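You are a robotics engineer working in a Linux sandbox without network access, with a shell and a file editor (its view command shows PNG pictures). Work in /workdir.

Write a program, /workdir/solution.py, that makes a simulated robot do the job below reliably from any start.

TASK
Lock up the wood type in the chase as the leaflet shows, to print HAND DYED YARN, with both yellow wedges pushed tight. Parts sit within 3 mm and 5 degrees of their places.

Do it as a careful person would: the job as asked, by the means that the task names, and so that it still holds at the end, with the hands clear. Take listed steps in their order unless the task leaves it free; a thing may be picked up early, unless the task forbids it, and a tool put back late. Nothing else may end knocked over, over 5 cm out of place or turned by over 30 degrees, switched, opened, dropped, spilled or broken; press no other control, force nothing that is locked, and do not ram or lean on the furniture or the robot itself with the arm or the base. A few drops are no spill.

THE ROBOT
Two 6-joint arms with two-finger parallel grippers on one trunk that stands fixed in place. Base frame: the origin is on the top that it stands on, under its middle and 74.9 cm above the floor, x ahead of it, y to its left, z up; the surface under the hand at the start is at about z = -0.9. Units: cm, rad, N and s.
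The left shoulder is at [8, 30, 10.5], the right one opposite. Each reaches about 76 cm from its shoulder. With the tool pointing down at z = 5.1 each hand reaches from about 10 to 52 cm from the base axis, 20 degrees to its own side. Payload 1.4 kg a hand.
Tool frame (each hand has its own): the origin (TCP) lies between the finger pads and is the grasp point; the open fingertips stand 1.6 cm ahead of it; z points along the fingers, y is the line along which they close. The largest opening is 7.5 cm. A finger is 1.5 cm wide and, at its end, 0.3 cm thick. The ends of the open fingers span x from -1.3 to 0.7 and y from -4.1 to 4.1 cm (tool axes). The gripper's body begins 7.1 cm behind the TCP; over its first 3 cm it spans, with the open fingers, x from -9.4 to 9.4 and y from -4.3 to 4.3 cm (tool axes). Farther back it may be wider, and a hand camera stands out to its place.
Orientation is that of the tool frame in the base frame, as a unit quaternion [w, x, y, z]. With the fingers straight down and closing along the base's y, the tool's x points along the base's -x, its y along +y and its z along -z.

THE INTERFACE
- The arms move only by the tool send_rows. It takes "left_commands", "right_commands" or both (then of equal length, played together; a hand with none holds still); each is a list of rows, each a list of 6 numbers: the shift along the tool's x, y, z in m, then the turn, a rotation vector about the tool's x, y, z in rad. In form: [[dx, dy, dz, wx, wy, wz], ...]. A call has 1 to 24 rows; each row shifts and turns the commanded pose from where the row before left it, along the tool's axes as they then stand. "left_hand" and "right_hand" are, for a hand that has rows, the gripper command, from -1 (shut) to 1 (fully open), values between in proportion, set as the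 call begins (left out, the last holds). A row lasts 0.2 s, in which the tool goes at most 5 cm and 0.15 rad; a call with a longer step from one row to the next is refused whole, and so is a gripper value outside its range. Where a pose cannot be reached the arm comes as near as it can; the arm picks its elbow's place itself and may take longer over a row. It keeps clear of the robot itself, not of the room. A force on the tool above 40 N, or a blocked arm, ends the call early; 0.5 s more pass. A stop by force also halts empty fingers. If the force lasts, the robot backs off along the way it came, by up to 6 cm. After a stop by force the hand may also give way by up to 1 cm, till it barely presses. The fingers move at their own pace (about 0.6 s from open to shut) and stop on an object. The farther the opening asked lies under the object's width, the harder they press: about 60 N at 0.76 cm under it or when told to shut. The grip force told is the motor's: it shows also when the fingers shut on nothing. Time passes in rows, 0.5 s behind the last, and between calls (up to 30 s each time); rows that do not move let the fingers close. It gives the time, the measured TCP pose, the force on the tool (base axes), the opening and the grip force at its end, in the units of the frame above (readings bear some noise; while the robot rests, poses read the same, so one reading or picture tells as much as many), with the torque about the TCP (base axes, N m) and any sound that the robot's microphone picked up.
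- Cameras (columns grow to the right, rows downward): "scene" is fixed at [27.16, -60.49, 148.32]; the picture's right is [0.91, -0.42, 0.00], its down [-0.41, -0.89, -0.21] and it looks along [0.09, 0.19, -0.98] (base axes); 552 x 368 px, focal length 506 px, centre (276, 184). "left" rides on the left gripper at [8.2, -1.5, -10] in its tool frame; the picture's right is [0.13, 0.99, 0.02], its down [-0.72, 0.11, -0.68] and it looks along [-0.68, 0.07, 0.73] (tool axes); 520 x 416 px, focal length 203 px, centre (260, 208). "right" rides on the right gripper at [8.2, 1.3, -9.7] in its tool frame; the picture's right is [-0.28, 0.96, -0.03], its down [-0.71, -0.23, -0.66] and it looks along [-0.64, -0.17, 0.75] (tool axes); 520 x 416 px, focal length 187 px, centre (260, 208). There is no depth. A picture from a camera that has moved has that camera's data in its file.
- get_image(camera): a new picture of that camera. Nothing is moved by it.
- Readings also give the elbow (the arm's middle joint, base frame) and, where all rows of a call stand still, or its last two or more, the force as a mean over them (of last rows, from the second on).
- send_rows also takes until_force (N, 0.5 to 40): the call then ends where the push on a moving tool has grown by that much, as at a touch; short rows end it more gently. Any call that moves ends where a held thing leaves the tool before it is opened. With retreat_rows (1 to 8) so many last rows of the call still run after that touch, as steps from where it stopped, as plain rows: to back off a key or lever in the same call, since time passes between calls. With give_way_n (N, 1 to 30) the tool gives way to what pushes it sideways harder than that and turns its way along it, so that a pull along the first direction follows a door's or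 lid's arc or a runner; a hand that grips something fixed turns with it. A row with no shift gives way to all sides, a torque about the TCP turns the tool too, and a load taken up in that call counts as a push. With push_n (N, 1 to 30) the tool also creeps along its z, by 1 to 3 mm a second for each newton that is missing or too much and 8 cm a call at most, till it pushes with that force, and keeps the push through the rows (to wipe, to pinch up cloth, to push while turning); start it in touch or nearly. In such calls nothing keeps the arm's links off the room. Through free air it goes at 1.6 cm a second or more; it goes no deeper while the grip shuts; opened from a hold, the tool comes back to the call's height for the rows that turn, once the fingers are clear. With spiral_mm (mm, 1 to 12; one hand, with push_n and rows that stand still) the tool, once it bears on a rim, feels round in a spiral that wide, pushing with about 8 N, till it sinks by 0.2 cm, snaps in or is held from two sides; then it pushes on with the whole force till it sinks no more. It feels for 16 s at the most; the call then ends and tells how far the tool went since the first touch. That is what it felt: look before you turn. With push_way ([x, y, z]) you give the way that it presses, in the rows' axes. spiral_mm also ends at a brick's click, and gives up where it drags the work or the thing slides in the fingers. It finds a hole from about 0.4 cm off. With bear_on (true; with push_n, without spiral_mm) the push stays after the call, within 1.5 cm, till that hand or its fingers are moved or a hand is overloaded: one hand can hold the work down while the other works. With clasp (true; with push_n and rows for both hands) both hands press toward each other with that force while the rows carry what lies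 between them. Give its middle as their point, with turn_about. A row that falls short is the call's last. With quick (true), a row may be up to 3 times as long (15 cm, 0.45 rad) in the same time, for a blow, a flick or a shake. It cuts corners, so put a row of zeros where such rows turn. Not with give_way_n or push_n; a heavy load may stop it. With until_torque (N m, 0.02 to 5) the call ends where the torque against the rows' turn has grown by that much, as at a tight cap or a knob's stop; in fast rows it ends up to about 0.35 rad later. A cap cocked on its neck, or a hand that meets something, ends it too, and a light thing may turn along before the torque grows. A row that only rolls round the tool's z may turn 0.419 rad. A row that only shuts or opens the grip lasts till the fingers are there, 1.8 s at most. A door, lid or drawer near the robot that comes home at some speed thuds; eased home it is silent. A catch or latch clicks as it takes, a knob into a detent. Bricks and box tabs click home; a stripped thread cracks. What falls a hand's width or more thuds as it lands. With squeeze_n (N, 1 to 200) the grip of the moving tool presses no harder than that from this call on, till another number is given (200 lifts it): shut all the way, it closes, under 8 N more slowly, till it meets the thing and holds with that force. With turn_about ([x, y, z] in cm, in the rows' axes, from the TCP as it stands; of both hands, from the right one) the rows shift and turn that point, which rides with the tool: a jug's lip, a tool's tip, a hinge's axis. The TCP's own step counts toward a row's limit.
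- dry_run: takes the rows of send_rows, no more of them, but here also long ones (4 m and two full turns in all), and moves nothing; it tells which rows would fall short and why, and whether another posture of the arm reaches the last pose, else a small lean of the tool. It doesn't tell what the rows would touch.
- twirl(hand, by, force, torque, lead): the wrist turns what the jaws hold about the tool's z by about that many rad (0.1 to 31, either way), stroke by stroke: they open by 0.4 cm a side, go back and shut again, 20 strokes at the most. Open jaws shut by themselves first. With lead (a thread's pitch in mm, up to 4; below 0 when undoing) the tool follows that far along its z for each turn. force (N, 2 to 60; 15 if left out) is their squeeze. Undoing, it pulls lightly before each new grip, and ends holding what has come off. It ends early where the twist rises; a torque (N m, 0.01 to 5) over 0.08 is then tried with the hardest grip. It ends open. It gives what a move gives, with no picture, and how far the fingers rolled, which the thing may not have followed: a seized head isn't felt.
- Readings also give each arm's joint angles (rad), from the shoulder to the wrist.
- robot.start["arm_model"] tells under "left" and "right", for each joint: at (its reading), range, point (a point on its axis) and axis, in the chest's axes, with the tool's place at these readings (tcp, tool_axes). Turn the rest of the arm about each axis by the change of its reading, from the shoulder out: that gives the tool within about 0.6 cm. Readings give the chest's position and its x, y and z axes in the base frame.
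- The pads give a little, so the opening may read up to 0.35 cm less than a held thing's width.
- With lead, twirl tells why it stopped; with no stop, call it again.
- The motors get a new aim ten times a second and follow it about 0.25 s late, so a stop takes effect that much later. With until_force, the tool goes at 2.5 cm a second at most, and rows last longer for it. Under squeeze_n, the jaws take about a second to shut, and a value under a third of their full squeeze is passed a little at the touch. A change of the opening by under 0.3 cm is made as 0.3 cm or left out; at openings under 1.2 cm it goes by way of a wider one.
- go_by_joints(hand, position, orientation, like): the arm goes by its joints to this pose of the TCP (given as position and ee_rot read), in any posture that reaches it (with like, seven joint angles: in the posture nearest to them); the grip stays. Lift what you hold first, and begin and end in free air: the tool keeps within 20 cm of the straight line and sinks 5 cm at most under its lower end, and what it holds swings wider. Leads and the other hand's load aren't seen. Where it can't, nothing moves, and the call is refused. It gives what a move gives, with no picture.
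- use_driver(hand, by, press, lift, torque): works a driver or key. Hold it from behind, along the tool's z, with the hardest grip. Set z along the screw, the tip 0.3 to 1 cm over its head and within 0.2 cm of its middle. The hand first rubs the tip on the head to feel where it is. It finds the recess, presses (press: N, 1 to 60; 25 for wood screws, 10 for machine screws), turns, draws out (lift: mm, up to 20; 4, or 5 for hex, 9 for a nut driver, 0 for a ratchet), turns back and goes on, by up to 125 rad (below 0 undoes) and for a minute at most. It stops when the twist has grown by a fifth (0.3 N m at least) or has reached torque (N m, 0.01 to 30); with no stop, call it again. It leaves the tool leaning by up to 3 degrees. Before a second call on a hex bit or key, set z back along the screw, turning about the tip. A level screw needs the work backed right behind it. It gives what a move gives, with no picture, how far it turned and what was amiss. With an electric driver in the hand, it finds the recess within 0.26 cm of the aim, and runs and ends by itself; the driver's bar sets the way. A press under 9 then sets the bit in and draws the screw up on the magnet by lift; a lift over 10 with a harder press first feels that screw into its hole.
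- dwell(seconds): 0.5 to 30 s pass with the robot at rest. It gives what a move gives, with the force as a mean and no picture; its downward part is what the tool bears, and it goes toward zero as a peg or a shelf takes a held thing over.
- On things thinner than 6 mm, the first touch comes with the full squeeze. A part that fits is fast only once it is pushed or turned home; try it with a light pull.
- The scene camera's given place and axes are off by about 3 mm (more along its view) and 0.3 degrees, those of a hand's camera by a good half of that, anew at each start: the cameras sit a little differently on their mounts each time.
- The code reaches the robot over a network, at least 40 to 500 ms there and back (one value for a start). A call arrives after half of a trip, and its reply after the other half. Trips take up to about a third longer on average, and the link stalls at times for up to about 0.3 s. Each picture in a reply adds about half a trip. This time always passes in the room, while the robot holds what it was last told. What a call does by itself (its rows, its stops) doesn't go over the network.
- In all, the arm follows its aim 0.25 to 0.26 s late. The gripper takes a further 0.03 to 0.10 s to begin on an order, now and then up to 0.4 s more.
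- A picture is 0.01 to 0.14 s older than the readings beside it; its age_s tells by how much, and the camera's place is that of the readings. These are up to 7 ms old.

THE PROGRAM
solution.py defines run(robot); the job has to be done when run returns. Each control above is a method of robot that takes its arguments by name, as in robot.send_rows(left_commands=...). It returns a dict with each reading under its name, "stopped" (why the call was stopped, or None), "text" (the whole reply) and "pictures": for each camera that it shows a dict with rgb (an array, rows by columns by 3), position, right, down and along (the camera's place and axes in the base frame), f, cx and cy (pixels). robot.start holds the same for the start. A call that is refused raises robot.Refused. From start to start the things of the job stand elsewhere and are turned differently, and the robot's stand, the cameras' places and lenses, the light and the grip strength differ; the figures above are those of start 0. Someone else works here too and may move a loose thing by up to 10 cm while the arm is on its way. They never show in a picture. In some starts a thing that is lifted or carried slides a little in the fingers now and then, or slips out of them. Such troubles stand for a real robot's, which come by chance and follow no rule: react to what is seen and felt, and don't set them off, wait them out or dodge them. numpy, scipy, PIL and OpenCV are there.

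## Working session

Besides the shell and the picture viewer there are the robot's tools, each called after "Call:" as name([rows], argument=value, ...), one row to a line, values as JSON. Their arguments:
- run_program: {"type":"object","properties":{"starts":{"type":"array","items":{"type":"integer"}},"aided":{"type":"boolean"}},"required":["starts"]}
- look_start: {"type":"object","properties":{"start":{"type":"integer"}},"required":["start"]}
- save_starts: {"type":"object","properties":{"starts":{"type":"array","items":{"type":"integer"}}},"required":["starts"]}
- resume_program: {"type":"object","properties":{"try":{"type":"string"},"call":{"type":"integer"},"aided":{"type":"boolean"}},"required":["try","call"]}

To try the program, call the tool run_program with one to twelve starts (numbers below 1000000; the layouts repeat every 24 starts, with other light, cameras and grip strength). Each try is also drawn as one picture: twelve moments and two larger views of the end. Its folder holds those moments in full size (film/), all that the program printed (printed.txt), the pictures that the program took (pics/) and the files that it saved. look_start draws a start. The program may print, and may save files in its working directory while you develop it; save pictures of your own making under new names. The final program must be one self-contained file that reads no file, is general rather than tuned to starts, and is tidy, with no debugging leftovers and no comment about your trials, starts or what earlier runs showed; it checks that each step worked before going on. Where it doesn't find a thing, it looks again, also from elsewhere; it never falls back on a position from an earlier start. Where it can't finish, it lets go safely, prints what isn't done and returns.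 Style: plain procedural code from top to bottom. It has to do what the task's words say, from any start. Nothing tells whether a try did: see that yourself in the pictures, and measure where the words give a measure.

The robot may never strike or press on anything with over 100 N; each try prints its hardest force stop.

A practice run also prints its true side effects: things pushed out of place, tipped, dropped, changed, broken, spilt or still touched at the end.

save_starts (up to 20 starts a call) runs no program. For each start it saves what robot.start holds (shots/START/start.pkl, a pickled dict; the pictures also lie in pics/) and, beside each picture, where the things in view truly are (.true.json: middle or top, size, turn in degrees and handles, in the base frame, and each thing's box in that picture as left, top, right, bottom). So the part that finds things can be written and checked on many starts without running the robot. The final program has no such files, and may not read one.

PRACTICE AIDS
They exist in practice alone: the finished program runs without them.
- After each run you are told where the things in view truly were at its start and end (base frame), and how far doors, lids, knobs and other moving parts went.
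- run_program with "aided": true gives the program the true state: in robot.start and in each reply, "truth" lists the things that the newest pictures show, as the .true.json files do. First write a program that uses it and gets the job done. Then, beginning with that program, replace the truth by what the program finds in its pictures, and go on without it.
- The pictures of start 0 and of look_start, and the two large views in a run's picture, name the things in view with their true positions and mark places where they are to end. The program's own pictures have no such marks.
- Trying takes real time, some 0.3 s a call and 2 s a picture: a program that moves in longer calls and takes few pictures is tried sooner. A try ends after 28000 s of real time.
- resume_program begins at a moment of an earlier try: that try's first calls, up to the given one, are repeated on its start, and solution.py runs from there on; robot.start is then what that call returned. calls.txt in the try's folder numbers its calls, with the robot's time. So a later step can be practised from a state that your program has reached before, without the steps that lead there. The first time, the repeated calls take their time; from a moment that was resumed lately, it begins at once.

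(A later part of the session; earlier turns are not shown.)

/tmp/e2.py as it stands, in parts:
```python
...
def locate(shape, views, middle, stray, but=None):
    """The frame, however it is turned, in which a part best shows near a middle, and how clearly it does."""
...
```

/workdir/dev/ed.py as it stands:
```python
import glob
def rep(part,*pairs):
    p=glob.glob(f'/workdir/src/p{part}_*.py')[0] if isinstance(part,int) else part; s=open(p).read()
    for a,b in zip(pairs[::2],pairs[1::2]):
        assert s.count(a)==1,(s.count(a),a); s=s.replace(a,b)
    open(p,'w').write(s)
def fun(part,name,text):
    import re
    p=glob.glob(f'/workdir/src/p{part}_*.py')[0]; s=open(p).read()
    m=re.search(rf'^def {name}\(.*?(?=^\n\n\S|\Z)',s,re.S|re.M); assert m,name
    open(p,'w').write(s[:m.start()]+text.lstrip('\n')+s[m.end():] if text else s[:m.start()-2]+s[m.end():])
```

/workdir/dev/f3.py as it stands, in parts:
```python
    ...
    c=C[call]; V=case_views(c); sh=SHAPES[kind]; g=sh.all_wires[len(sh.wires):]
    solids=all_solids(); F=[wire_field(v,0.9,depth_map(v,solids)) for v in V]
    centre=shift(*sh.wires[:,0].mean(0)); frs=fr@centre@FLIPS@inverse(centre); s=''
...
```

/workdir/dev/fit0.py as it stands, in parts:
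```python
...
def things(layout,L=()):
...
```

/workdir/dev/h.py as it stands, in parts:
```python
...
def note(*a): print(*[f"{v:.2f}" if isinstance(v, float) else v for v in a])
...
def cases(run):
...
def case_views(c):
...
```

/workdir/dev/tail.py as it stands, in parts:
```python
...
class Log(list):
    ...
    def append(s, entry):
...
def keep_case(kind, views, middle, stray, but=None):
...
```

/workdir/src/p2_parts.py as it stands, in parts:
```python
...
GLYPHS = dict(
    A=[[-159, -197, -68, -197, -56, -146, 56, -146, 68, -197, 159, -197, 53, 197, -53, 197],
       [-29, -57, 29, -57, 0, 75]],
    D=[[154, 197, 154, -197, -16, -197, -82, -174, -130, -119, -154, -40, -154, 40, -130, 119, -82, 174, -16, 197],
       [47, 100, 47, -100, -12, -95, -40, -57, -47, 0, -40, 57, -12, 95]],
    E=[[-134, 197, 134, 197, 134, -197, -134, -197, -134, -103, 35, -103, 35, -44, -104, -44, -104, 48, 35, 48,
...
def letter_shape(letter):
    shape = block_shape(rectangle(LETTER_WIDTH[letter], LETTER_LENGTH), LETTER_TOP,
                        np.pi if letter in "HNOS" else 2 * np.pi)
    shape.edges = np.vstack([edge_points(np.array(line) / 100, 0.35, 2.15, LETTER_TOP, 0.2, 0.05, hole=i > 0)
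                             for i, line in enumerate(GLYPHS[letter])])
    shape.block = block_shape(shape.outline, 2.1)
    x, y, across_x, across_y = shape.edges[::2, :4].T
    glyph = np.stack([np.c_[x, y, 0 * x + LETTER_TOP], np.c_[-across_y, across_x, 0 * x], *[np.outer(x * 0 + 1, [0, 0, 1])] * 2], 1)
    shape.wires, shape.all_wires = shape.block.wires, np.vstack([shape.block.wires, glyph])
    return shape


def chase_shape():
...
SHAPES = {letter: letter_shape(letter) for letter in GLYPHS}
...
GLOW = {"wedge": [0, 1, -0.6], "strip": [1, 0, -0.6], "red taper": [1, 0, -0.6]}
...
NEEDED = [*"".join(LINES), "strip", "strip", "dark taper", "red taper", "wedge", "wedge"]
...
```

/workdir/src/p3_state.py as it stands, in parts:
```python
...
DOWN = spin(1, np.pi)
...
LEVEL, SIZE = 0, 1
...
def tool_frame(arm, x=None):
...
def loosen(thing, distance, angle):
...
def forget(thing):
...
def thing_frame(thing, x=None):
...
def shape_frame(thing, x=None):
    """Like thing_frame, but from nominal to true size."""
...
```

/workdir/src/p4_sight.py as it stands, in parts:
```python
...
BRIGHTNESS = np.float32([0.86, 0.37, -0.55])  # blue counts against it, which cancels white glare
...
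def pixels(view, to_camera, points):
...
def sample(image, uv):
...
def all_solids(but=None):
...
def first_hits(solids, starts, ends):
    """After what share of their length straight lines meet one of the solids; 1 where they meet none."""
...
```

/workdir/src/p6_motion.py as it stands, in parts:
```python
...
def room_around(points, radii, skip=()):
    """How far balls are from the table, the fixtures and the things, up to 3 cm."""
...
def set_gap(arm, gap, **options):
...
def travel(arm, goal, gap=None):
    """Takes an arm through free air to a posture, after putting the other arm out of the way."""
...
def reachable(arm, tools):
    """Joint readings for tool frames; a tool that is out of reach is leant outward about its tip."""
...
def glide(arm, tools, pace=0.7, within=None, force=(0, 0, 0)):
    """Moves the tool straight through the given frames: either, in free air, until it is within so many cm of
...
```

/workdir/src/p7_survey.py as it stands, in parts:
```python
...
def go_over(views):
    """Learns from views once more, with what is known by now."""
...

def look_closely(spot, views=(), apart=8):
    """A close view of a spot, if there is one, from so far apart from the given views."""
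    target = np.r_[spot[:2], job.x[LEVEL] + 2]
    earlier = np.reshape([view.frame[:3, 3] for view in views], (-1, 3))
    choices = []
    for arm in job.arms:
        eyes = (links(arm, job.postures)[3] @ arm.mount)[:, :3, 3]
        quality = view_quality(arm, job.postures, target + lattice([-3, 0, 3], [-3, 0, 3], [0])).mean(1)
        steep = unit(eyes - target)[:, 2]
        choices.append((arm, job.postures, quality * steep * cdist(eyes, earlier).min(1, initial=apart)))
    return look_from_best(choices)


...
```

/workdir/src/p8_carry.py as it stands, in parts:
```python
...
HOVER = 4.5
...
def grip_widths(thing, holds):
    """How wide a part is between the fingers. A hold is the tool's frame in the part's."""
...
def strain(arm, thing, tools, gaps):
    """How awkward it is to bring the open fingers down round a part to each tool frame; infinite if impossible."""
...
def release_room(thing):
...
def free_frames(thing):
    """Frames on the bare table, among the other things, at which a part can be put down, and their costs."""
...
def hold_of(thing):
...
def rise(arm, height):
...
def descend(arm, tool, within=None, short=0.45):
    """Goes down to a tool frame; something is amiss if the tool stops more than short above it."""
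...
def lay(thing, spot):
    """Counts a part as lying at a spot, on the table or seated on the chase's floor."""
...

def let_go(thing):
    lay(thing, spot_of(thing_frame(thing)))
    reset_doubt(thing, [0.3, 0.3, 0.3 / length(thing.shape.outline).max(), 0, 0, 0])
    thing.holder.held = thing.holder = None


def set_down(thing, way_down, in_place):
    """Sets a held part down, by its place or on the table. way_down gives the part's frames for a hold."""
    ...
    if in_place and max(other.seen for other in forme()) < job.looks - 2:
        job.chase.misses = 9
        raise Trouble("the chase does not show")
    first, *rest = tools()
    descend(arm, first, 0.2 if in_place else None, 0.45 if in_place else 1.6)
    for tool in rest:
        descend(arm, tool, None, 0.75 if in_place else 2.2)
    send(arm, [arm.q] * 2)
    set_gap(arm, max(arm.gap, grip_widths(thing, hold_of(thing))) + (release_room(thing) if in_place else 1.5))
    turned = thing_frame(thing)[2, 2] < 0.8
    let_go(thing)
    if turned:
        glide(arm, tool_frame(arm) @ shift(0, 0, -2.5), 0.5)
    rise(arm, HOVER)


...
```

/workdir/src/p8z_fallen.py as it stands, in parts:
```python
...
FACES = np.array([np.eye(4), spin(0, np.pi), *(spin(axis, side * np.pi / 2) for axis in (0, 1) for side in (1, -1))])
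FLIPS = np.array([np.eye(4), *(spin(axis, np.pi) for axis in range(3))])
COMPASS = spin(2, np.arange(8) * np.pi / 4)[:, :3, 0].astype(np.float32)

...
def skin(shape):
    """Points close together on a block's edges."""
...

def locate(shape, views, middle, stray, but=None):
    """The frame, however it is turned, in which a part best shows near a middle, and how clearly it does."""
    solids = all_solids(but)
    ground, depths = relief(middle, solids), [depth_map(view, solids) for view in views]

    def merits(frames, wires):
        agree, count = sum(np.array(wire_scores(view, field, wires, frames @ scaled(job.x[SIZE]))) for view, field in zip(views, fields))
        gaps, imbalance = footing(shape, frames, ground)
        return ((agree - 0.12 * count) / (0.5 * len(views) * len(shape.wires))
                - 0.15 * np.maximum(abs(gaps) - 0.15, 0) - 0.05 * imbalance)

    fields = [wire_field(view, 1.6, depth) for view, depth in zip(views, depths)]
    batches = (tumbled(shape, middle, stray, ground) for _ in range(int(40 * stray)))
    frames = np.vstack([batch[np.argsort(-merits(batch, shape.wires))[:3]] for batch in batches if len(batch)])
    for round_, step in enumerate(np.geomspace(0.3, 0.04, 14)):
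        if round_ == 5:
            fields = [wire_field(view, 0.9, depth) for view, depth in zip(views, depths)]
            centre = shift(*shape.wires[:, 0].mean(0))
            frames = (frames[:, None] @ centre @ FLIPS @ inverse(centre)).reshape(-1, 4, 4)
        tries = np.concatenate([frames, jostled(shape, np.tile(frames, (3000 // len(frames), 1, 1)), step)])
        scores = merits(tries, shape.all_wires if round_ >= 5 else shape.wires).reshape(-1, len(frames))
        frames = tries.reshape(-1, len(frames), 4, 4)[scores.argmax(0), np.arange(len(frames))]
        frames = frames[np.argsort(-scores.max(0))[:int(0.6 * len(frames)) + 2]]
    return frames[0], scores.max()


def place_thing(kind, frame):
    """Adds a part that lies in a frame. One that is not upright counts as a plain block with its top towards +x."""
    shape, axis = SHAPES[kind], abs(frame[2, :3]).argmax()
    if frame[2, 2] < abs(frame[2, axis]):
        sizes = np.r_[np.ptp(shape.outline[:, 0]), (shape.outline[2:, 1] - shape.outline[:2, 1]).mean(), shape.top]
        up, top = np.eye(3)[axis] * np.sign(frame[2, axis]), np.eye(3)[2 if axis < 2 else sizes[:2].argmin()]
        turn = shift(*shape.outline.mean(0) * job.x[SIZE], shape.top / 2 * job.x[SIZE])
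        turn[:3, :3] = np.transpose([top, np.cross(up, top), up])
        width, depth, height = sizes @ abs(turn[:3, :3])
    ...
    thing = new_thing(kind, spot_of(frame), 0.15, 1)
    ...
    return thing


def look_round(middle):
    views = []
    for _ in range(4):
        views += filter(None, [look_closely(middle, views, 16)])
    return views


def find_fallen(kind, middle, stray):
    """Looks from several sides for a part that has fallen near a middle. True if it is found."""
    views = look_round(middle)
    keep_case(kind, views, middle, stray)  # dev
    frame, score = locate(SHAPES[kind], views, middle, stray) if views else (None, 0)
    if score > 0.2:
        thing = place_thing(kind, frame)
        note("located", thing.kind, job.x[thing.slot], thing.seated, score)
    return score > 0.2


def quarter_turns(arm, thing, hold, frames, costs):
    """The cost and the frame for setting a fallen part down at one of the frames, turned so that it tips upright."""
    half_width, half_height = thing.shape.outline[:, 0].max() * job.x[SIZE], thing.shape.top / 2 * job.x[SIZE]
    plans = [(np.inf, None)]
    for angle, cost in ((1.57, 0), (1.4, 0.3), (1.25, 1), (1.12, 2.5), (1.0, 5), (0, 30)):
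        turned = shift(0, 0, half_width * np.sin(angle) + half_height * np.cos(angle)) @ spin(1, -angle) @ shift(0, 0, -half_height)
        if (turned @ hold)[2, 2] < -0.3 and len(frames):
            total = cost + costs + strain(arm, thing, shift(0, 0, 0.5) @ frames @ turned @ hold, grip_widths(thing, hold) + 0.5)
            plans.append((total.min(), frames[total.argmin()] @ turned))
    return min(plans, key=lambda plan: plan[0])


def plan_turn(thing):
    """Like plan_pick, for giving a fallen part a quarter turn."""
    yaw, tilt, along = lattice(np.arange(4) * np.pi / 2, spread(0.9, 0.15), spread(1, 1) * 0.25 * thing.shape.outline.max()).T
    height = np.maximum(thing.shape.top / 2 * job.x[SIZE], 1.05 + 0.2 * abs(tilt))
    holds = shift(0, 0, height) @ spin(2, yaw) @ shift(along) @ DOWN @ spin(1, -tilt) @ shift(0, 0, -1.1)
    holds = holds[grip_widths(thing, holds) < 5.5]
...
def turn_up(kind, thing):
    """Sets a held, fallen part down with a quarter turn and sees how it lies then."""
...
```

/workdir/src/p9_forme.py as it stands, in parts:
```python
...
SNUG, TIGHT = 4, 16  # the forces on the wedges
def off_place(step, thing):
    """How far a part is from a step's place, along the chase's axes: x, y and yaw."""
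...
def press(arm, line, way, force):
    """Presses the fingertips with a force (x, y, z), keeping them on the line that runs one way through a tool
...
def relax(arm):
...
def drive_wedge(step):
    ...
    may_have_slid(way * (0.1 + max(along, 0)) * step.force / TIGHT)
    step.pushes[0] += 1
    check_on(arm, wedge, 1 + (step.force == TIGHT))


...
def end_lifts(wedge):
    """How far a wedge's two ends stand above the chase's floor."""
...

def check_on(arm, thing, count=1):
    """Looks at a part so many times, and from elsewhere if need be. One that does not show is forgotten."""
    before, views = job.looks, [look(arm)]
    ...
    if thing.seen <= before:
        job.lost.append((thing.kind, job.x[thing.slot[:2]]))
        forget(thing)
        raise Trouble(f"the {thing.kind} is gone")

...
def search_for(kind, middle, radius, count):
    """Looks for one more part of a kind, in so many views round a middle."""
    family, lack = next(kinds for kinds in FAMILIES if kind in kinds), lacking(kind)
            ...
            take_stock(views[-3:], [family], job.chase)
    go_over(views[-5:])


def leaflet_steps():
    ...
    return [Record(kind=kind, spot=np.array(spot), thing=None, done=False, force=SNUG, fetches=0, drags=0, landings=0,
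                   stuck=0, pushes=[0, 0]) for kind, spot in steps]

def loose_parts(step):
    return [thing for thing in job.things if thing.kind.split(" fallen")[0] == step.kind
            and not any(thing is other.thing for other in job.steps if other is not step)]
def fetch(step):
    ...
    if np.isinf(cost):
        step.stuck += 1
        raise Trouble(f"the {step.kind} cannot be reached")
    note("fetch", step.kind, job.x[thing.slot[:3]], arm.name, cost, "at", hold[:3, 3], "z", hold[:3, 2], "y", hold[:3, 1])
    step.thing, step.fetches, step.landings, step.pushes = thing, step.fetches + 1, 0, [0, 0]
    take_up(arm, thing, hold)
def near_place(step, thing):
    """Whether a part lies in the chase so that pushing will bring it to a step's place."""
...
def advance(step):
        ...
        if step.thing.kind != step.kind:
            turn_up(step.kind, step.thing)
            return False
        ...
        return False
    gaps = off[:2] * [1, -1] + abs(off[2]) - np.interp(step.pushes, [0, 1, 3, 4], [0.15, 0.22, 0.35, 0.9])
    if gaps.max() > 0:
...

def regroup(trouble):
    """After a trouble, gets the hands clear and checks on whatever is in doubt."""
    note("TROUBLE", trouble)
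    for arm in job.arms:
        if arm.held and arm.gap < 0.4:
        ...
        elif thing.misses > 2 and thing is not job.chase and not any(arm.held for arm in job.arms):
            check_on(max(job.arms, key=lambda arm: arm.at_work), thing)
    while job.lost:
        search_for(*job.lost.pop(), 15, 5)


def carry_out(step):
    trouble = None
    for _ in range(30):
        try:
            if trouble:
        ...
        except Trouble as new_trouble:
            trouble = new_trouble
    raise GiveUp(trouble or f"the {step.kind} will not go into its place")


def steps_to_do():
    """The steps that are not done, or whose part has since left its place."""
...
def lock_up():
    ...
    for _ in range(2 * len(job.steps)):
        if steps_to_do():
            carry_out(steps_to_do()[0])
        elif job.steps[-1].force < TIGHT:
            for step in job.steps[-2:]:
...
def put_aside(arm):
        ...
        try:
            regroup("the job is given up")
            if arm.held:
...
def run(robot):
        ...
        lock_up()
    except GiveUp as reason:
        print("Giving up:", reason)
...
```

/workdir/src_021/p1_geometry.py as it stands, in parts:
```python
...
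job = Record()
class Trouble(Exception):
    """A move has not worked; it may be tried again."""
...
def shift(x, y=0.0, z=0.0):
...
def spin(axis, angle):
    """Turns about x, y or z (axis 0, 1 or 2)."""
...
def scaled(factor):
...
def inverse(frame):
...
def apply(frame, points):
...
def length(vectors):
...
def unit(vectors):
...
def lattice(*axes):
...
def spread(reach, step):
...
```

```bash
cd /workdir && grep -E "off (red|wedge)|end (red|wedge)|press" runs/021_start5/notes.txt | cut -c1-64 | tr '\n' '|'; echo; cat runs/021_start*/notes.txt | grep -E " off " | grep -v -E "loose|wedge" | python -c "
import sys,re,numpy as np,collections
D=collections.defaultdict(list)
for l in sys.stdin:
    k=l.split()[2]; k='L' if len(k)==1 else k
    D[k].append(np.array(re.search(r'\[(.*?)\]',l).group(1).split(),float))
for k,v in D.items():
    v=np.array(v); print(k,len(v),np.sort(v[:,0])[:5],np.sort(-v[:,1])[:5])
"; sed -n '/^def take_readings/,$p' src/p6_motion.py
```

```text
759 off red taper loose|797 off red taper loose|835 off red taper loose|882 off red taper [-0.73 -1.28 -7.53] |897 off red taper [-0.49 -0.03 -1.57] |897 off wedge loose|931 off wedge [-0.79 -6.7  -0.97] [-0. -0.]|944 press 3.00 -0.28 [-2.72  0.22  0.85] [0.  0.  1.1]|945 press 4 -0.22 [-2.66  0.22  0.86] [ 0.02 -0.14  0.3 ]|949 off wedge [ 0.13 -0.31 -0.01] [0.03 0.02]|949 off wedge loose|980 off wedge loose|1002 off wedge [ 6.16  0.56 -0.09] [-0. -0.]|1014 press 3.00 0.68 [-1.78  0.03  1.14] [-1.1  -0.73  3.1 ]|1015 press 4 0.79 [-1.68 -0.03  1.11] [-3.67  0.17  4.5 ]|1019 off wedge [-0.47  0.1   0.12] [0.04 0.01]|1019 off wedge [ 0.01 -0.32  0.03] [0.09 0.16]|1028 press 3.00 -0.52 [-3.35  0.19  1.1 ] [ 2.2  -1.09  0.8 ]|1029 press 5.50 -0.41 [-3.24  0.3   1.04] [-2.52 -0.94 -0.1 ]|1030 press 8.00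 -0.34 [-3.16  0.33  1.13] [-3.48 -0.06 -0.1 ]|1031 press 10.50 -0.25 [-3.07  0.3   1.15] [-5.29  1.36 -0.2 ]|1032 press 13.00 -0.10 [-2.92  0.39  1.25] [-6.29 -0.4   0.4 ]|1033 press 15.50 -0.08 [-2.91  0.4   1.22] [-8.64  0.82  1.  ]|1034 press 16 -0.07 [-2.89  0.39  1.26] [-7.48 -0.61  1.1 ]|1040 off wedge [-0.   -0.04  0.08] [0.13 0.15]|1040 off wedge [-0.54 -0.01  0.19] [0.09 0.07]|1047 press 3.00 0.72 [-2.08 -0.02  1.07] [ 0.05 -0.5   1.5 ]|1048 press 5.50 1.24 [-1.55  0.01  0.72] [-3.66  0.45  2.7 ]|1054 off wedge [-0.51 -0.06  0.07] [0.16 0.1 ]|1054 end red taper [-0.59 -0.03 -1.28] |1054 end wedge [ 0.01 -0.07  0.06] [0.17 0.13]|1054 end wedge [-0.51 -0.06  0.07] [0.16 0.1 ]|
L 264 [-0.12 -0.1  -0.09 -0.08 -0.07] [-0.11 -0.08 -0.08 -0.07 -0.06]
strip 42 [-0.25 -0.09 -0.08 -0.07 -0.07] [-0.02 -0.01 -0.01  0.    0.01]
dark 30 [-0.04 -0.01  0.    0.02  0.03] [-0.15 -0.02  0.02  0.03  0.03]
red 29 [-0.73 -0.49 -0.03  0.02  0.03] [-0.09 -0.04 -0.03 -0.03 -0.02]
def take_readings(reply):
    for arm in job.arms:
        q = joint_readings(arm, reply)
        if abs(q - arm.q).max() > 1e-6:
            note_joints(arm, q)
        arm.gap = reply[arm.name + "_finger_gap"]


def send(arm, aims, gap=None, **options):
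    """Sends joint aims as rows. Rows have four decimals; what is rounded off goes into the next one."""
    aims = np.vstack([arm.aim, np.clip(aims, LOWEST - [0, 0, 0.1, 0, 0, 0] + 0.005, HIGHEST - 0.005)])
    shifts, turns = step_sizes(links(arm, aims)[3])
    pieces = 1 + np.maximum(length(shifts) / 4.6, length(turns) / 0.14).astype(int)
    aims = np.vstack([arm.aim] + [np.linspace(a, b, n + 1)[1:] for a, b, n in zip(aims, aims[1:], pieces)])
    shifts, turns = step_sizes(links(arm, aims)[3])
    total = arm.unsent + np.cumsum(np.c_[shifts / 100, turns], 0)
    rows, arm.unsent = np.diff(total.round(4), axis=0, prepend=0).round(4), total[-1] - total[-1].round(4)
    if gap is not None:
        options[arm.name + "_hand"] = float(np.clip(gap / 3.75 - 1, -1, 1))
    for part in np.array_split(np.arange(len(rows)), (len(rows) + 23) // 24):
        try:
            reply = job.robot.send_rows(**{arm.name + "_commands": rows[part].tolist()}, **options)
        except job.robot.Refused as refusal:
            raise Trouble(f"a move was refused: {refusal}") from None
        take_readings(reply)
        arm.aim = aims[part[-1] + 1]
        if reply["stopped"] or "out of reach" in reply["text"]:
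            job.failed.append(true_links(arm, aims[-1], job.x)[3])
            arm.aim, arm.adrift = arm.q, True
            raise Trouble(reply["stopped"] or "the arm fell short")
        if "leant on" in reply["text"]:
            job.failed.append(true_links(arm, aims[-1], job.x)[3])
            raise Trouble("the arm has brushed against something")


def leverage(arm, q, force):
    """By how much the soft joints have to be led for the fingertips to press with a force (x, y, z)."""
    tips = apply(links(arm, np.vstack([q, q + 1e-4 * np.eye(6)]))[3], TIP)[:, 0]
    return (tips[1:] - tips[0]) / 1e-4 @ force / STIFFNESS


def drive(arm, path, pace=3.5, gap=None, touching=False, force=(0, 0, 0)):
    """Goes along a path of joint readings at pace cm a row. Each joint is led by its friction's lag."""
    path = np.vstack([arm.q, path])
    shifts, turns = step_sizes(links(arm, path)[3])
    way = np.r_[0, np.cumsum(np.maximum(length(shifts), length(turns) * 28) + 1e-9)]
    count = int(way[-1] / pace) + (4 if way[-1] > 1 else 2)
    speeds = np.minimum(np.minimum(np.arange(count) + 1, count - np.arange(count)), 4)
    q = np.transpose([np.interp(np.cumsum(speeds) / speeds.sum() * way[-1], way, joint) for joint in path.T])
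    aims, heading, last = [], np.zeros(6), arm.q
    for row in q:
        moves = abs(row - last) > 0.001
        heading, last = np.where(moves, np.sign(row - last), heading), np.where(moves, row, last)
        aims.append(row + arm.bias + FRICTION_LAG * heading + leverage(arm, row, force))
    send(arm, aims + aims[-1:] * 3 + [q[-1] + arm.bias], gap)
    if not touching:
        arm.bias = np.clip(arm.bias + 0.5 * (q[-1] - arm.q) * abs(heading), -0.009, 0.009)


def set_gap(arm, gap, **options):
    if abs(gap - arm.gap) > 0.25:
        send(arm, [arm.aim] * 3, gap, **options)


def leg(arm, a, b):
    """Postures from a to b; where it can, the tool changes height evenly and only turns about the upright."""
    t = np.linspace(0, 1, int(length(b - a) / 0.04) + 3)[:, None]
    plain = a + t * (b - a)
    start, end = links(arm, np.array([a, b]) * [0, 1, 1, 1, 1, 1])[3]
    rest = Rotation.from_matrix((spin(2, a[5] - b[5]) @ end @ inverse(start))[:3, :3]).as_rotvec()
    tools = spin(2, (b[5] - a[5]) * t[:, 0])
    tools[:, :3, :3] = tools[:, :3, :3] @ Rotation.from_rotvec(t * rest).as_matrix() @ start[:3, :3]
    tools[:, :3, 3] = start[:3, 3] + t * (end - start)[:3, 3]
    level = solve_joints(arm, tools) + plain * [1, 0, 0, 0, 0, 0]
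    smooth = abs(np.diff(np.vstack([a, level, b]), axis=0)).max() < 0.15
    return level if smooth and slack(level).min() >= min(0.02, slack(a), slack(b)) - 0.01 else plain


def route(arm, goal, gap):
    """A clear path to the goal, straight or by way of other postures; None if there is none."""
    need = min(1.2, clearance(arm, np.array([arm.q, goal]), gap, load=arm.held).min() - 0.25)

    def clear(path):
        return clearance(arm, path[::4], gap, load=arm.held).min() > need < clearance(arm, path, gap, load=arm.held).min()

    direct = leg(arm, arm.q, goal)
    if clear(direct):
        return direct
    tools = links(arm, job.chance.choice(direct, 500))[3]
    tools[:, :3, 3] += job.chance.uniform([-18, -18, 0], [18, 18, 14], (500, 3)) * job.chance.random((500, 1))
    tucked = job.chance.choice(direct, 200)
    tucked[:, 1:4] = job.chance.uniform([-1.0, 1.5, 1.0], [0.0, 2.4, 1.5], (200, 3))
    stops = np.vstack([solve_joints(arm, tools), tucked, job.chance.choice(job.postures, 300)])
    cost = length(stops - arm.q) + length(stops - goal) + (np.arange(1000) >= 500) * bool(arm.held)
    stops = stops[np.argsort(cost + job.chance.random(1000) * 0.3)]
    stops = stops[slack(stops) > 0.03]
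    stops = stops[clearance(arm, stops, gap, load=arm.held) > 2.5]
    trees = [arm.q[None]], [goal[None]]
    for stop in stops[np.unique((np.linspace(0, 1, 100, endpoint=False) ** 2 * len(stops)).astype(int))[:len(stops)]]:
        reached = []
        for tree in trees:
            for path in [tree[0]] + sorted(tree[1:], key=lambda path: length(path[-1] - stop) + len(path) / 60)[:2]:
                onward = leg(arm, path[-1], stop)
                if clear(onward):
                    tree.append(np.vstack([path, onward]))
                    reached.append(tree[-1])
                    break
        if len(reached) == 2:
            return np.vstack([reached[0], reached[1][::-1]])
    return None


def travel(arm, goal, gap=None):
    """Takes an arm through free air to a posture, after putting the other arm out of the way."""
    if other_arm(arm).at_work:
        park(other_arm(arm))
    path = route(arm, goal, max(arm.gap, gap or 0)) if slack(goal) >= 0 else None
    if path is None:
        raise Trouble("there is no clear way for the arm")
    arm.at_work = True
    arm.bias *= np.exp(-length(goal - arm.q))
    drive(arm, path, 2.5 if arm.held else 3.5, gap)
    if length(step_sizes(links(arm, np.array([arm.aim, arm.q]))[3])[0]) > 0.45:
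        note("anchor", arm.aim - arm.q)
        anchor(arm, goal)


def park(arm):
    """Raises an arm, turned away from the other one as far as there is room."""
    postures = lattice(arm.side * np.array([0.7, 0.4, 0.1, -0.3]), [-0.4, -0.1], [1.2], [1.3], [0], [0])
    for goal in postures[clearance(arm, postures, arm.gap) > 2.5]:
        path = route(arm, goal, arm.gap)
        if path is not None:
            drive(arm, path)
            break
    arm.at_work, arm.parked = False, arm.q


def park_both():
    for arm in sorted(job.arms, key=lambda arm: not arm.at_work):
        for _ in range(3):
            try:
                recover(arm)
                park(arm)
                break
            except Trouble:
                continue


def anchor(arm, goal):
    """Goes to a posture by the joints, after which the commanded pose is known for certain."""
    tool = links(arm, goal)[3]
    try:
        reply = job.robot.go_by_joints(hand=arm.name, position=tool[:3, 3].tolist(),
                                       orientation=np.roll(Rotation.from_matrix(tool[:3, :3]).as_quat(), 1).tolist())
    except job.robot.Refused:
        return
    take_readings(reply)
    arm.adrift, arm.bias = bool(reply["stopped"]), np.zeros(6)
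    arm.aim = arm.q if arm.adrift else goal
    if arm.held and arm.gap < 0.4:
        raise Trouble(f"the {arm.held.kind} has slipped out")


def recover(arm):
    """After a stop, lifts the hand a little."""
    for lift in (3, 1.5, 5, 0.5):
        if arm.adrift:
            goal = reachable(arm, shift(0, 0, lift) @ tool_frame(arm))
            anchor(arm, np.clip(arm.q if np.isnan(goal).any() else goal, LOWEST + 0.05, HIGHEST - 0.05))


def reachable(arm, tools):
    """Joint readings for tool frames; a tool that is out of reach is leant outward about its tip."""
    q = joints_for(arm, tools)
    tip = shift(*np.moveaxis(apply(tools, np.array([[0, 0, 1.0]]))[..., 0, :], -1, 0))
    tip = tip @ spin(2, np.arctan2(tip[..., 1, 3] - arm.base[1, 3], tip[..., 0, 3] - arm.base[0, 3]))
    for lean in np.arange(0.02, 0.4, 0.03):
        short = slack(q) < 0.02
        if not short.any():
            break
        q = np.where(short[..., None], joints_for(arm, tip @ spin(1, -lean) @ inverse(tip) @ tools), q)
    return q


def glide(arm, tools, pace=0.7, within=None, force=(0, 0, 0)):
    """Moves the tool straight through the given frames: either, in free air, until it is within so many cm of
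    the last one, or once, to touch something. Returns what is left of the way."""
    stops = reachable(arm, np.reshape(tools, (-1, 4, 4)))
    if slack(stops).min() < 0:
        raise Trouble("a pose is out of reach")
    drive(arm, np.vstack([leg(arm, a, b) for a, b in zip([arm.q, *stops], stops)]), pace, None, within is None, force)
    for tries_left in range(5, -1, -1):
        aim, now = links(arm, np.array([stops[-1], arm.q]))[3]
        left = (aim - now)[:3, 3]
        if within is None or not tries_left or length(left * [1, 1, 0.6]) < within or length(left) > 1.5:
            return left
        drive(arm, stops[-1:], pace)
```

```bash
cd /workdir && cat > dev/f5.py <<'E'
exec(open('dev/h.py').read())
from multiprocessing import Pool
def one(d):
    out=[]; rng=np.random.default_rng(1)
    c=next(c for c in cases(d[5:]) if c.but); V=case_views(c)
    for kind in ('R','wedge','strip','red taper'):
        fr,sc=locate(SHAPES[kind],V,c.middle,3); out.append(f"{kind[:3]} {sc:.2f} z{fr[2,3]-job.x[LEVEL]:.1f}")
    return d[14:]+' '+' | '.join(out)
with Pool(2) as p: print('\n'.join(p.map(one,sorted(glob.glob('runs/022_*')))))
E
time python dev/f5.py; sed -n '/^def room_around/,/^def self_cl/p' src/p6_motion.py;  sed -n '/^def go_over/,/^def random_post/p;/^def begin/,/^def label_score/p' src/p7_survey.py
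```

```text
25 R 0.25 z4.7 | wed 0.23 z4.0 | str 0.35 z1.8 | red 0.26 z1.9
26 R 0.28 z4.8 | wed 0.26 z3.3 | str 0.33 z1.6 | red 0.23 z2.5
30 R 0.31 z3.9 | wed 0.27 z3.3 | str 0.48 z0.7 | red 0.25 z2.5
31 R 0.38 z2.1 | wed 0.30 z3.5 | str 0.48 z1.2 | red 0.32 z2.5
34 R 0.43 z0.6 | wed 0.20 z4.1 | str 0.27 z4.0 | red 0.23 z3.1
37 R 0.28 z3.9 | wed 0.27 z3.8 | str 0.34 z2.9 | red 0.25 z4.0
39 R 0.36 z4.2 | wed 0.28 z2.9 | str 0.49 z0.9 | red 0.25 z3.1
43 R 0.34 z4.6 | wed 0.27 z3.4 | str 0.29 z1.6 | red 0.30 z1.8
def room_around(points, radii, skip=()):
    """How far balls are from the table, the fixtures and the things, up to 3 cm."""
    radii = np.broadcast_to(radii, points.shape[:-1])
    bottom = points[..., 2] - radii
    room = np.minimum(bottom - job.x[LEVEL], 3)
    for planes in job.fixtures:
        near = bottom < 3 - planes[4, 3]
        room[near] = np.minimum(room[near], distance_to(planes, points[near]) - radii[near])
    low = bottom < job.x[LEVEL] + 7.5
    points, radii, least = points[low], radii[low], room[low]
    for thing in job.things:
        if thing.holder is None and not any(thing is other for other in skip):
            reach = length(thing.shape.outline).max() * job.x[SIZE] + 3 + radii
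            near = length(points[:, :2] - job.x[thing.slot[:2]]) < reach
            for planes in solids_of(thing) if near.any() else []:
                least[near] = np.minimum(least[near], distance_to(planes, points[near]) - radii[near])
    room[low] = least
    return room


def self_clearance(arm, q, gap):
def go_over(views):
    """Learns from views once more, with what is known by now."""
    now = [arm.q for arm in job.arms]
    for view in views:
        note_joints(view.arm, view.q)
        view.frame = None
        take_in(view)
    for arm, q in zip(job.arms, now):
        note_joints(arm, q)


def lacking(kind):
    return NEEDED.count(kind) - sum(thing.kind.split(" fallen")[0] == kind for thing in job.things)


def take_stock(views, families=FAMILIES, but=None):
    """Adds the things that the views show beside the known ones. Returns the finds that want a closer look."""
    doubtful = []
    for kinds in families:
        faint = []
        for find in discover(views, kinds, [thing for thing in job.things if thing is not but]):
            wanted = lacking(find.kind) > 0
            sure = find.score > 0.55 and find.weight > 1.2 and find.lead > 0.04
            if find.score > (0.45 if wanted else 0.55 if find.kind in NEEDED else 0.37 if find.kind in GLYPHS else 0.45) and find.weight > 0.4:
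                lay(new_thing(find.kind, find.spot, 0.3, find.score), find.spot)
                doubtful += [find] * (not sure and find.kind in NEEDED + ["O"])
            elif find.score > (0.3 if wanted else 0.4):
                faint.append(find)
        doubtful += faint[:2 * sum(lacking(kind) for kind in kinds if lacking(kind) > 0)]
    return sorted(doubtful, key=lambda find: -find.score)


# ---------------------------------------------------------------- looking about

def random_postures():
def begin(robot):
    job.robot, job.chance, job.looks = robot, np.random.default_rng(0), 0
    job.x, job.cov, job.things = np.zeros(0), np.zeros((0, 0)), []
    job.steps, job.failed, job.phantoms, job.lost = leaflet_steps(), [], [], []
    new_states([-0.45, 1], [0.5, 0.05])
    job.arms = [new_arm("left", 1, robot.start), new_arm("right", -1, robot.start)]
    job.postures = random_postures()
    for arm in job.arms:
        arm.lens = new_view(robot.start["pictures"][arm.name], arm)
        arm.window = cv2.erode(arm.lens.image[..., 3], np.ones((31, 31)), borderValue=0)[..., None]


def label_score(views, pose):
real	3m7.877s
user	5m0.770s
sys	0m11.071s
```

```bash
cd /workdir && cat > /tmp/e1.py <<'E'
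exec(open('dev/ed.py').read())
Z='src/p8z_fallen.py'
rep(2,'''    shape.wires, shape.all_wires = shape.block.wires, np.vstack([shape.block.wires, glyph])
''','''    shape.wires, shape.all_wires = shape.block.wires, np.vstack([shape.block.wires, glyph])
    shape.ink = np.tanh(np.min([[side * cv2.pointPolygonTest(np.float32(line).reshape(-1, 2), 100 * point[:2], True) / 15
                                 for point in shape.face] for side, line in zip((1, -1), GLYPHS[letter])], 0))
''')
rep(7,'''def look_closely(spot, views=(), apart=8):
    """A close view of a spot, if there is one, from so far apart from the given views."""''','''def look_closely(spot, views=(), apart=8, side=(0, 0, 1)):
    """A close view of a spot, if there is one, from one side and so far apart from the given views."""''',
'''        steep = unit(eyes - target)[:, 2]
        choices.append((arm, job.postures, quality * steep *''','''        facing = np.maximum(unit(eyes - target) @ side, 0) ** (3 - 2 * side[2])
        choices.append((arm, job.postures, quality * facing *''',
'''def lacking(kind):
    return NEEDED.count(kind) - sum(thing.kind.split(" fallen")[0] == kind''','''def upright_kind(thing):
    return thing.kind.split(" fallen")[0]


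def lacking(kind):
    return NEEDED.count(kind) - sum(upright_kind(thing) == kind''')
rep(Z,'''    def merits(frames, wires):
''','''    def merits(frames, strict):
        wires = shape.all_wires if strict else shape.wires
''','''- 0.15 * np.maximum(abs(gaps) - 0.15, 0) - 0.05 * imbalance)''','''- (1 + strict) * (0.15 * np.maximum(abs(gaps) - 0.15, 0) + 0.05 * imbalance))''',
'merits(batch, shape.wires)','merits(batch, False)','merits(tries, shape.all_wires if round_ >= 5 else shape.wires)','merits(tries, round_ >= 5)',
'''            centre = shift(*shape.wires[:, 0].mean(0))
            frames = (frames[:, None] @ centre @ FLIPS @ inverse(centre)).reshape(-1, 4, 4)
''','''            frames = (frames[:, None] @ flips(shape)).reshape(-1, 4, 4)
''','''FLIPS = np.array([np.eye(4), *(spin(axis, np.pi) for axis in range(3))])
''','','''def locate(shape, views, middle, stray, but=None):''','''def flips(shape):
    """The four ways round, in its own frame, in which a block takes up about the same room."""
    centre = shift(*shape.wires[:, 0].mean(0))
    return centre @ np.array([np.eye(4), *(spin(axis, np.pi) for axis in range(3))]) @ inverse(centre)


def locate(shape, views, middle, stray):''','all_solids(but)','all_solids()',
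'''def place_thing(''','''def inked_way_round(shape, views, frame):
    """The frame of a letter's block, flipped so that its glyph is where the ink shows, or else out of sight."""
    if abs(frame[2, 2]) < 0.7:
        views = views + [look_closely(frame[:2, 3], side=side * frame[:3, 2] * [1, 1, 0]) for side in (1, -1)]
    frames, scores = frame @ flips(shape), np.zeros(4)
    for view in filter(None, views):
        for i, points in enumerate(apply(frames @ scaled(job.x[SIZE]), shape.face)):
            values, eye = sample(view.image, pixels(view, inverse(view.frame), points)), view.frame[:3, 3]
            shown = (values[:, 3] > 0.99) & (first_hits(all_solids(), points, eye) == 1)
            if shown.mean() > 0.5:
                (light, both), (_, ink) = np.cov(values[shown, :3] @ BRIGHTNESS, shape.ink[shown])
                scores[i] += max(unit(eye - points.mean(0)) @ frames[i, :3, 2], 0) ** 2 * (-both / np.sqrt(light * ink + 1e-4) - 0.42)
    note("ink", scores)
    return frames[scores.argmax()]


def place_thing(''',
'''    shape, axis = SHAPES[kind], abs(frame[2, :3]).argmax()
''','''    shape, axis = SHAPES[kind], abs(frame[2, :3]).argmax()
    if kind in ("strip", "wedge") and frame[2, 2] < 0:
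        frame = frame @ flips(shape)[1]
''','''def look_round(middle):
    views = []
    for _ in range(4):
        views += filter(None, [look_closely(middle, views, 16)])
    return views


''','')
fun('8z','find_fallen','''def find_fallen(kind, middle, stray):
    """Looks from several sides for a part that has fallen near a middle. True if it is found."""
    views = []
    for _ in range(4):
        views += filter(None, [look_closely(middle, views, 16)])
    keep_case(kind, views, middle, stray)  # dev
    frame, score = locate(SHAPES[kind], views, middle, stray) if views else (None, 0)
    note("score", kind, score)
    if score > 0.3:
        place_thing(kind, inked_way_round(SHAPES[kind], views, frame) if kind in GLYPHS else frame)
        note("located", job.things[-1].kind, job.x[job.things[-1].slot], job.things[-1].seated, score)
    return score > 0.3


def lose(thing, stray):
    """Forgets a part, so that it is looked for again. It may have tumbled by about so many cm."""
    job.lost.append((upright_kind(thing), job.x[thing.slot[:2]], stray))
    forget(thing)


def find_lost():
    while job.lost:
        kind, middle, stray = job.lost.pop()
        if not (stray and find_fallen(kind, middle, stray) or search_for(kind, middle, 15, 5)):
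            for offset in [0, *(9 * COMPASS[::2, :2])]:
                if find_fallen(kind, middle + offset, 4):
                    break
''')
fun('8z','turn_up','''def turn_up(thing):
    """Sets a held, fallen part down with a quarter turn."""
    cost, frame = quarter_turns(thing.holder, thing, hold_of(thing), *free_frames(thing))
    if np.isinf(cost):
        raise Trouble(f"there is nowhere to put the {upright_kind(thing)} down")
    note("turn", cost, frame[:3, 3], frame[2, 2])
    set_down(thing, lambda hold: shift(0, 0, [0.7, 0.1]) @ frame, False)
    lose(thing, 1.5)
''')
rep(8,'''    set_gap(arm, max(arm.gap, grip_widths(thing, hold_of(thing))) + (release_room(thing) if in_place else 1.5))
    turned = thing_frame(thing)[2, 2] < 0.8
''','''    turned = thing_frame(thing)[2, 2] < 0.8
    set_gap(arm, max(arm.gap, grip_widths(thing, hold_of(thing))) + (release_room(thing) if in_place else 0.6 if turned else 1.5))
''','''glide(arm, tool_frame(arm) @ shift(0, 0, -2.5), 0.5)''','''glide(arm, shift(*(-2.5 * tool_frame(arm)[:2, 2]), 0.4) @ tool_frame(arm), 0.5)''')
rep(9,'''def check_on(arm, thing, count=1):
    """Looks at a part so many times, and from elsewhere if need be. One that does not show is forgotten."""''','''def check_on(arm, thing, count=1, stray=2):
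    """Looks at a part so many times, and from elsewhere if need be. One that does not show counts as lost."""''',
'''        job.lost.append((thing.kind, job.x[thing.slot[:2]]))
        forget(thing)
''','''        lose(thing, stray)
''','''in so many views round a middle."""''','''in so many views round a middle. True if it is found."""''',
'''    go_over(views[-5:])
''','''    go_over(views[-5:])
    return lacking(kind) < lack
''','thing.kind.split(" fallen")[0] == step.kind','upright_kind(thing) == step.kind',
'''            let_go(thing)
            loosen(thing, 1.5, 0.3)
            thing.misses = 9
''','''            let_go(thing)
            lose(thing, 4)
''','key=lambda arm: arm.at_work), thing)','key=lambda arm: arm.at_work), thing, stray=0)',
'''    while job.lost:
        search_for(*job.lost.pop(), 15, 5)
''','','''            trouble = None
            step.done''','''            trouble = None
            find_lost()
            step.done''','turn_up(step.kind, step.thing)','turn_up(step.thing)',
'''        step.stuck += 1
        raise Trouble(f"the {step.kind} cannot be reached")''','''        step.stuck += 1
        if job.x[thing.slot[3]] or thing.kind != step.kind:
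            return nudge(thing)
        raise Trouble(f"the {step.kind} cannot be reached")''',
'''    gaps = off[:2] * [1, -1] + abs(off[2]) - np.interp(''','''    if (off[:2] * [1, -1]).min() < -0.33 and step.inspections < 2:
        step.inspections += 1
        lose(step.thing, 1)
        return False
    gaps = off[:2] * [1, -1] + abs(off[2]) - np.interp(''',
'stuck=0, pushes=[0, 0])','stuck=0, inspections=0, pushes=[0, 0], firm=False)',
'''    step.pushes[0] += 1
    check_on(arm, wedge, 1''','''    step.pushes[0] += 1
    step.firm = force == TIGHT
    check_on(arm, wedge, 1''',
'''def regroup(trouble):''','def regroup():','''    note("TROUBLE", trouble)
''','','regroup(trouble)','regroup()','regroup("the job is given up")','regroup()','''            trouble = new_trouble
''','''            trouble = new_trouble
            note("TROUBLE", trouble)
''','except GiveUp as reason','except (GiveUp, Trouble) as reason',
'''    if steps_to_do():
        print("Not in place:", ", ".join(step.kind for step in steps_to_do()))''','''    for number, step in enumerate(job.steps, 1):
        if not still_done(step) or length(off_place(step, step.thing)[:2]) > 0.3 and step.kind != "wedge":
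            print(f"Not done: part {number} ({step.kind}) is not in its place.")
        elif step.kind == "wedge" and not step.firm:
            print(f"Not done: part {number} (wedge) is not tight.")''')
fun(9,'steps_to_do','''def still_done(step):
    return step.done and any(thing is step.thing for thing in job.things) and near_place(step, step.thing)
''')
rep(9,'''        if steps_to_do():
            carry_out(steps_to_do()[0])
''','''        to_do = [step for step in job.steps if not still_done(step)]
        if to_do:
            carry_out(to_do[0])
''')
fun(9,'tamp','''def get_on_top(thing, along):
    """Brings shut fingers down to just above a part's top. Returns the arm and the frame in which they touch it."""
    top = apply(shape_frame(thing), np.array([[along, 0, thing.shape.top]]) + [*thing.shape.outline.mean(0), 0])[0]
    yaw, tilt = lattice(spread(3, 0.25), spread(0.6, 0.1)).T
    tools = shift(*top) @ spin(2, yaw) @ DOWN @ spin(1, tilt) @ shift(0, 0, -1.6)
    costs = np.array([strain(arm, thing, tools, 0) + 3 * abs(tilt) + (not arm.at_work) for arm in job.arms])
    if np.isinf(costs.min()):
        raise Trouble(f"the top of the {thing.kind} cannot be reached")
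    arm, tool = job.arms[costs.min(1).argmin()], tools[costs.min(0).argmin()]
    travel(arm, reachable(arm, shift(0, 0, 2.5) @ tool), 0)
    descend(arm, shift(0, 0, 0.5) @ tool, 0.15)
    return arm, tool


def tamp(wedge):
    """Presses down a wedge that has climbed."""
    (arm, tool), down = get_on_top(wedge, 2 * end_lifts(wedge).argmax() - 1), np.array([0, 0, -1.0])
    for force in (3, 8, 14, 20):
        press(arm, tool, down, force * down)
    relax(arm)
    rise(arm, HOVER)
    lay(wedge, job.x[wedge.slot[:3]])


def nudge(thing):
    """Draws a part that is hemmed in, by its top, to where it has more room."""
    rim = apply(shape_frame(thing), skin(thing.shape)) * [1, 1, 0] + [0, 0, job.x[LEVEL] + 1.3]
    moves = np.vstack([1.8 * COMPASS, 3 * COMPASS]) @ thing_frame(job.chase)[:3, :3].T
    room = room_around(rim + np.linspace(moves / 3, moves, 3)[:, :, None], 0, [thing])
    move = moves[(room.mean((0, 2)) + room[-1].mean(1) + job.chance.normal(0, 0.01, len(moves))).argmax()]
    note("nudge", thing.kind, move)
    arm, tool = get_on_top(thing, 0)
    glide(arm, tool, 0.3, force=(0, 0, -4))
    glide(arm, shift(*move) @ tool, 0.4, force=(0, 0, -4))
    rise(arm, HOVER)
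    job.x[thing.slot[:2]] += 0.7 * move[:2]
    lose(thing, 1.5)
''')
E
python /tmp/e1.py && cat dev/tail.py && cat > dev/f6.py <<'E'
exec(open('dev/h.py').read())
from multiprocessing import Pool
def one(d):
    out=[]; C=list(cases(d[5:]))
    c=C[0]; V=case_views(c)
    for kind in ('R','strip'):
        fr,sc=locate(SHAPES[kind],V,c.middle,2); out.append(f"F{kind[:3]} {sc:.2f}")
    N=open(d+'/notes.txt').read().splitlines()
    for c in C[1:]:
        l=[float(x.split()[-1]) for x in N if x.startswith(f'{c.call} located')]
        if l and l[0]<.45 and l[0]>.1:
            V=case_views(c); fr,sc=locate(SHAPES[c.kind],V,c.middle,c.stray); out.append(f"{c.call} {c.kind[:3]} {l[0]:.2f}>{sc:.2f}")
    return d[14:]+' '+' | '.join(out)
with Pool(2) as p: print('\n'.join(p.map(one,sorted(glob.glob('runs/022_*')))))
E
time python dev/f6.py
```

```text
# ======== development only
import pickle, time, traceback
np.set_printoptions(precision=2, suppress=True, linewidth=200, legacy="1.25")
import faulthandler, resource
class Log(list):
    f = open("log.pkl", "wb")
    def append(s, entry):
        pickle.dump(entry, s.f); s.f.flush()
        if s: s[-1] = None
        list.append(s, entry)
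LOG, NOTES, LIMIT = Log(), open("notes.txt", "w"), 1450
faulthandler.enable(NOTES)
def note(*a):
    print(f"{len(LOG)} " + " ".join(f"{v:.2f}" if isinstance(v, float) else str(v) for v in a), file=NOTES, flush=True)
class Logged:
    def __init__(s, robot): s.robot, s.start, s.Refused = robot, robot.start, robot.Refused
    def __getattr__(s, name):
        def call(**kw):
            if len(LOG) > LIMIT: raise KeyboardInterrupt("cut off")
            try: r = getattr(s.robot, name)(**kw)
            except s.Refused as e:
                LOG.append(dict(name=name, kw=kw, refused=str(e))); note("REFUSED", name, e); raise
            if name == "get_image": TRUTH[:] = TRUTH[-4:] + [r.get("truth", [])]
            c = dict(r); c["pictures"] = {k: {**p, "rgb": cv2.imencode(".png", p["rgb"])[1]} for k, p in r.get("pictures", {}).items()}
            LOG.append(dict(name=name, kw=kw, r=c, x=job.x.copy(), things=[(t.kind, t.slot, thing_frame(t), bool(t.holder)) for t in job.things]))
            if r.get("stopped") or "out of reach" in r["text"]: note("STOP", r["stopped"], r["text"][-420:].replace("\n", " "))
            return r
        return call
SNAPS = {}
def snap():
    import zlib
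    keep = [(a.lens, a.window) for a in job.arms]
    for a in job.arms: a.lens = Record(f=a.lens.f, centre=a.lens.centre)
    SNAPS.setdefault(len(LOG), zlib.compress(pickle.dumps({k: v for k, v in vars(job).items() if k not in ("robot", "postures")}), 1))
    for a, k in zip(job.arms, keep): a.lens, a.window = k
def keep_case(kind, views, middle, stray, but=None):
    snap(); pickle.dump(dict(call=len(LOG), kind=kind, middle=middle, stray=stray, but=but and but.slot[0], truth=[l for l in TRUTH[-4:]],
        views=[dict(arm=v.arm.name, f=v.f, rgb=v.rgb, centre=v.centre, frame=v.frame, gap=v.gap, q=v.q) for v in views]), CASES); CASES.flush()
CASES, TRUTH = open("cases.pkl", "wb"), []
plain_advance = advance
def advance(step):
    snap()
    return plain_advance(step)
def restore(robot, blob):
    import zlib, base64
    job.robot, job.chance = robot, np.random.default_rng(0)
    state = pickle.loads(zlib.decompress(base64.b64decode(blob)))
    job.arms = state["arms"]; job.postures = random_postures(); vars(job).update(state)
plain_run = globals().get("run")
def run(robot):
    t0, c0 = time.time(), time.process_time()
    pickle.dump(dict(robot.start), Log.f)
    try: (globals().get("main") or plain_run)(Logged(robot))
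    except BaseException as e: print("CRASH", repr(e)[:200]); note(traceback.format_exc())
    finally:
        print("calls", len(LOG), "real %.0f cpu %.0f mem %d" % (time.time() - t0, time.process_time() - c0, resource.getrusage(0).ru_maxrss // 1024))
        pickle.dump(SNAPS, open("snaps.pkl", "wb"))
25 FR 0.30 | Fstr 0.35 | 370 E 0.44>0.44 | 443 Y 0.43>0.43 | 623 red 0.43>0.43
26 FR 0.27 | Fstr 0.32 | 287 str 0.37>0.37 | 317 str 0.41>0.41 | 609 R 0.40>0.40
30 FR 0.45 | Fstr 0.49 | 304 str 0.43>0.43 | 334 str 0.44>0.44 | 391 dar 0.39>0.39 | 447 Y 0.35>0.35 | 552 R 0.44>0.45
31 FR 0.32 | Fstr 0.48
34 FR 0.43 | Fstr 0.27 | 324 wed 0.37>0.37 | 567 red 0.42>0.42
37 FR 0.28 | Fstr 0.34
39 FR 0.35 | Fstr 0.48
43 FR 0.32 | Fstr 0.30 | 453 wed 0.41>0.41 | 486 wed 0.42>0.42
real	3m3.614s
user	4m12.590s
sys	0m9.412s
```

```bash
cd /workdir && cat > /tmp/e2.py <<'E'
exec(open('dev/ed.py').read())
Z='src/p8z_fallen.py'
rep(Z,'''def locate(shape, views, middle, stray):
    """The frame, however it is turned, in which a part best shows near a middle, and how clearly it does."""
    solids = all_solids()
''','''def dullness(kind, views, frames):
    """For a bright part in each frame: by how much what shows there is too dull for it."""
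    core = apply(frames @ scaled(job.x[SIZE]), SHAPES[kind].face[::len(SHAPES[kind].face) // 8] * [1, 1, 0.6])
    values = np.hstack([sample(view.image, pixels(view, inverse(view.frame), core)) for view in views])
    return (np.clip(-0.1 - values[..., :3] @ GLOW.get(kind, [0, 0, 0]), 0, 0.3) * values[..., 3]).mean(1)


def locate(kind, views, middle, stray):
    """The frame, however it is turned, in which a part best shows near a middle, and how clearly it does."""
    shape, solids = SHAPES[kind], all_solids()
''','''(0.5 * len(views) * len(shape.wires))
''','''(0.5 * len(views) * len(shape.wires)) - dullness(kind, views, frames)
''','locate(SHAPES[kind], views','locate(kind, views')
E
python /tmp/e2.py; sed -i 's/locate(SHAPES\[kind\]/locate(kind/; s/locate(SHAPES\[c.kind\]/locate(c.kind/; s/for kind in (.R.,.strip.)/for kind in ("strip",)/; s/if l and l\[0\]<.45/if c.kind in GLOW and l and l[0]<.5/' dev/f6.py; time python dev/f6.py
```

```text
25 Fstr 0.35 | 235 str 0.49>0.49 | 623 red 0.43>0.43
26 Fstr 0.31 | 287 str 0.37>0.37 | 317 str 0.41>0.41 | 629 red 0.47>0.47
30 Fstr 0.49 | 237 str 0.49>0.49 | 304 str 0.43>0.43 | 334 str 0.44>0.44
31 Fstr 0.48
34 Fstr 0.27 | 247 str 0.46>0.46 | 324 wed 0.37>0.37 | 567 red 0.42>0.42
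37 Fstr 0.34
39 Fstr 0.48
43 Fstr 0.29 | 453 wed 0.41>0.41 | 486 wed 0.42>0.42
real	2m25.191s
user	3m23.097s
sys	0m11.167s
```

```bash
cd /workdir && cat > /tmp/e3.py <<'E'
exec(open('dev/ed.py').read())
fun('8z','skin','''def skin(shape):
    """Points close together on a block's edges and along the middles of its faces."""
    across, up = np.transpose([(0, 0), (0.5, 0), (1, 0), (1, 0.5), (1, 1), (0.5, 1), (0, 1), (0, 0.5)])
    ends = [np.c_[a + np.outer(across, b - a), up * shape.top] for a, b in shape.outline[[[0, 3], [1, 2]]]]
    return np.linspace(*ends, int(np.ptp(shape.outline[:, 0]) / 0.8) + 2, dtype=np.float32).reshape(-1, 3)
''')
E
python /tmp/e3.py; sed -i 's/for kind in ("strip",)/for kind in ("R","strip")/; s/if c.kind in GLOW and l and l\[0\]<.5/if l and (l[0]<.43 or "False" in [x for x in N if x.startswith(f"{c.call} located")][0] and (case_truth(c) or {}).get("tilt",0)%90>3)/' dev/f6.py; time python dev/f6.py
```

```text
25 FR 0.26 | Fstr 0.30 | 235 str 0.49>0.50 | 420 dar 0.45>0.45 | 591 red 0.61>0.58 | 643 N 0.82>0.77
26 FR 0.26 | Fstr 0.26 | 287 str 0.37>0.37 | 317 str 0.41>0.41 | 609 R 0.40>0.40 | 651 N 0.77>0.71
30 FR 0.31 | Fstr 0.29 | 391 dar 0.39>0.39 | 447 Y 0.35>0.25 | 635 red 0.62>0.62 | 687 A 0.57>0.56
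31 FR 0.32 | Fstr 0.36 | 698 red 0.74>0.74
34 FR 0.24 | Fstr 0.26 | 324 wed 0.37>0.37 | 567 red 0.42>0.42
37 FR 0.27 | Fstr 0.27
39 FR 0.37 | Fstr 0.29
43 FR 0.33 | Fstr 0.28 | 453 wed 0.41>0.42 | 486 wed 0.42>0.42 | 596 A 0.77>0.75
real	4m10.611s
user	6m3.816s
sys	0m15.226s
```

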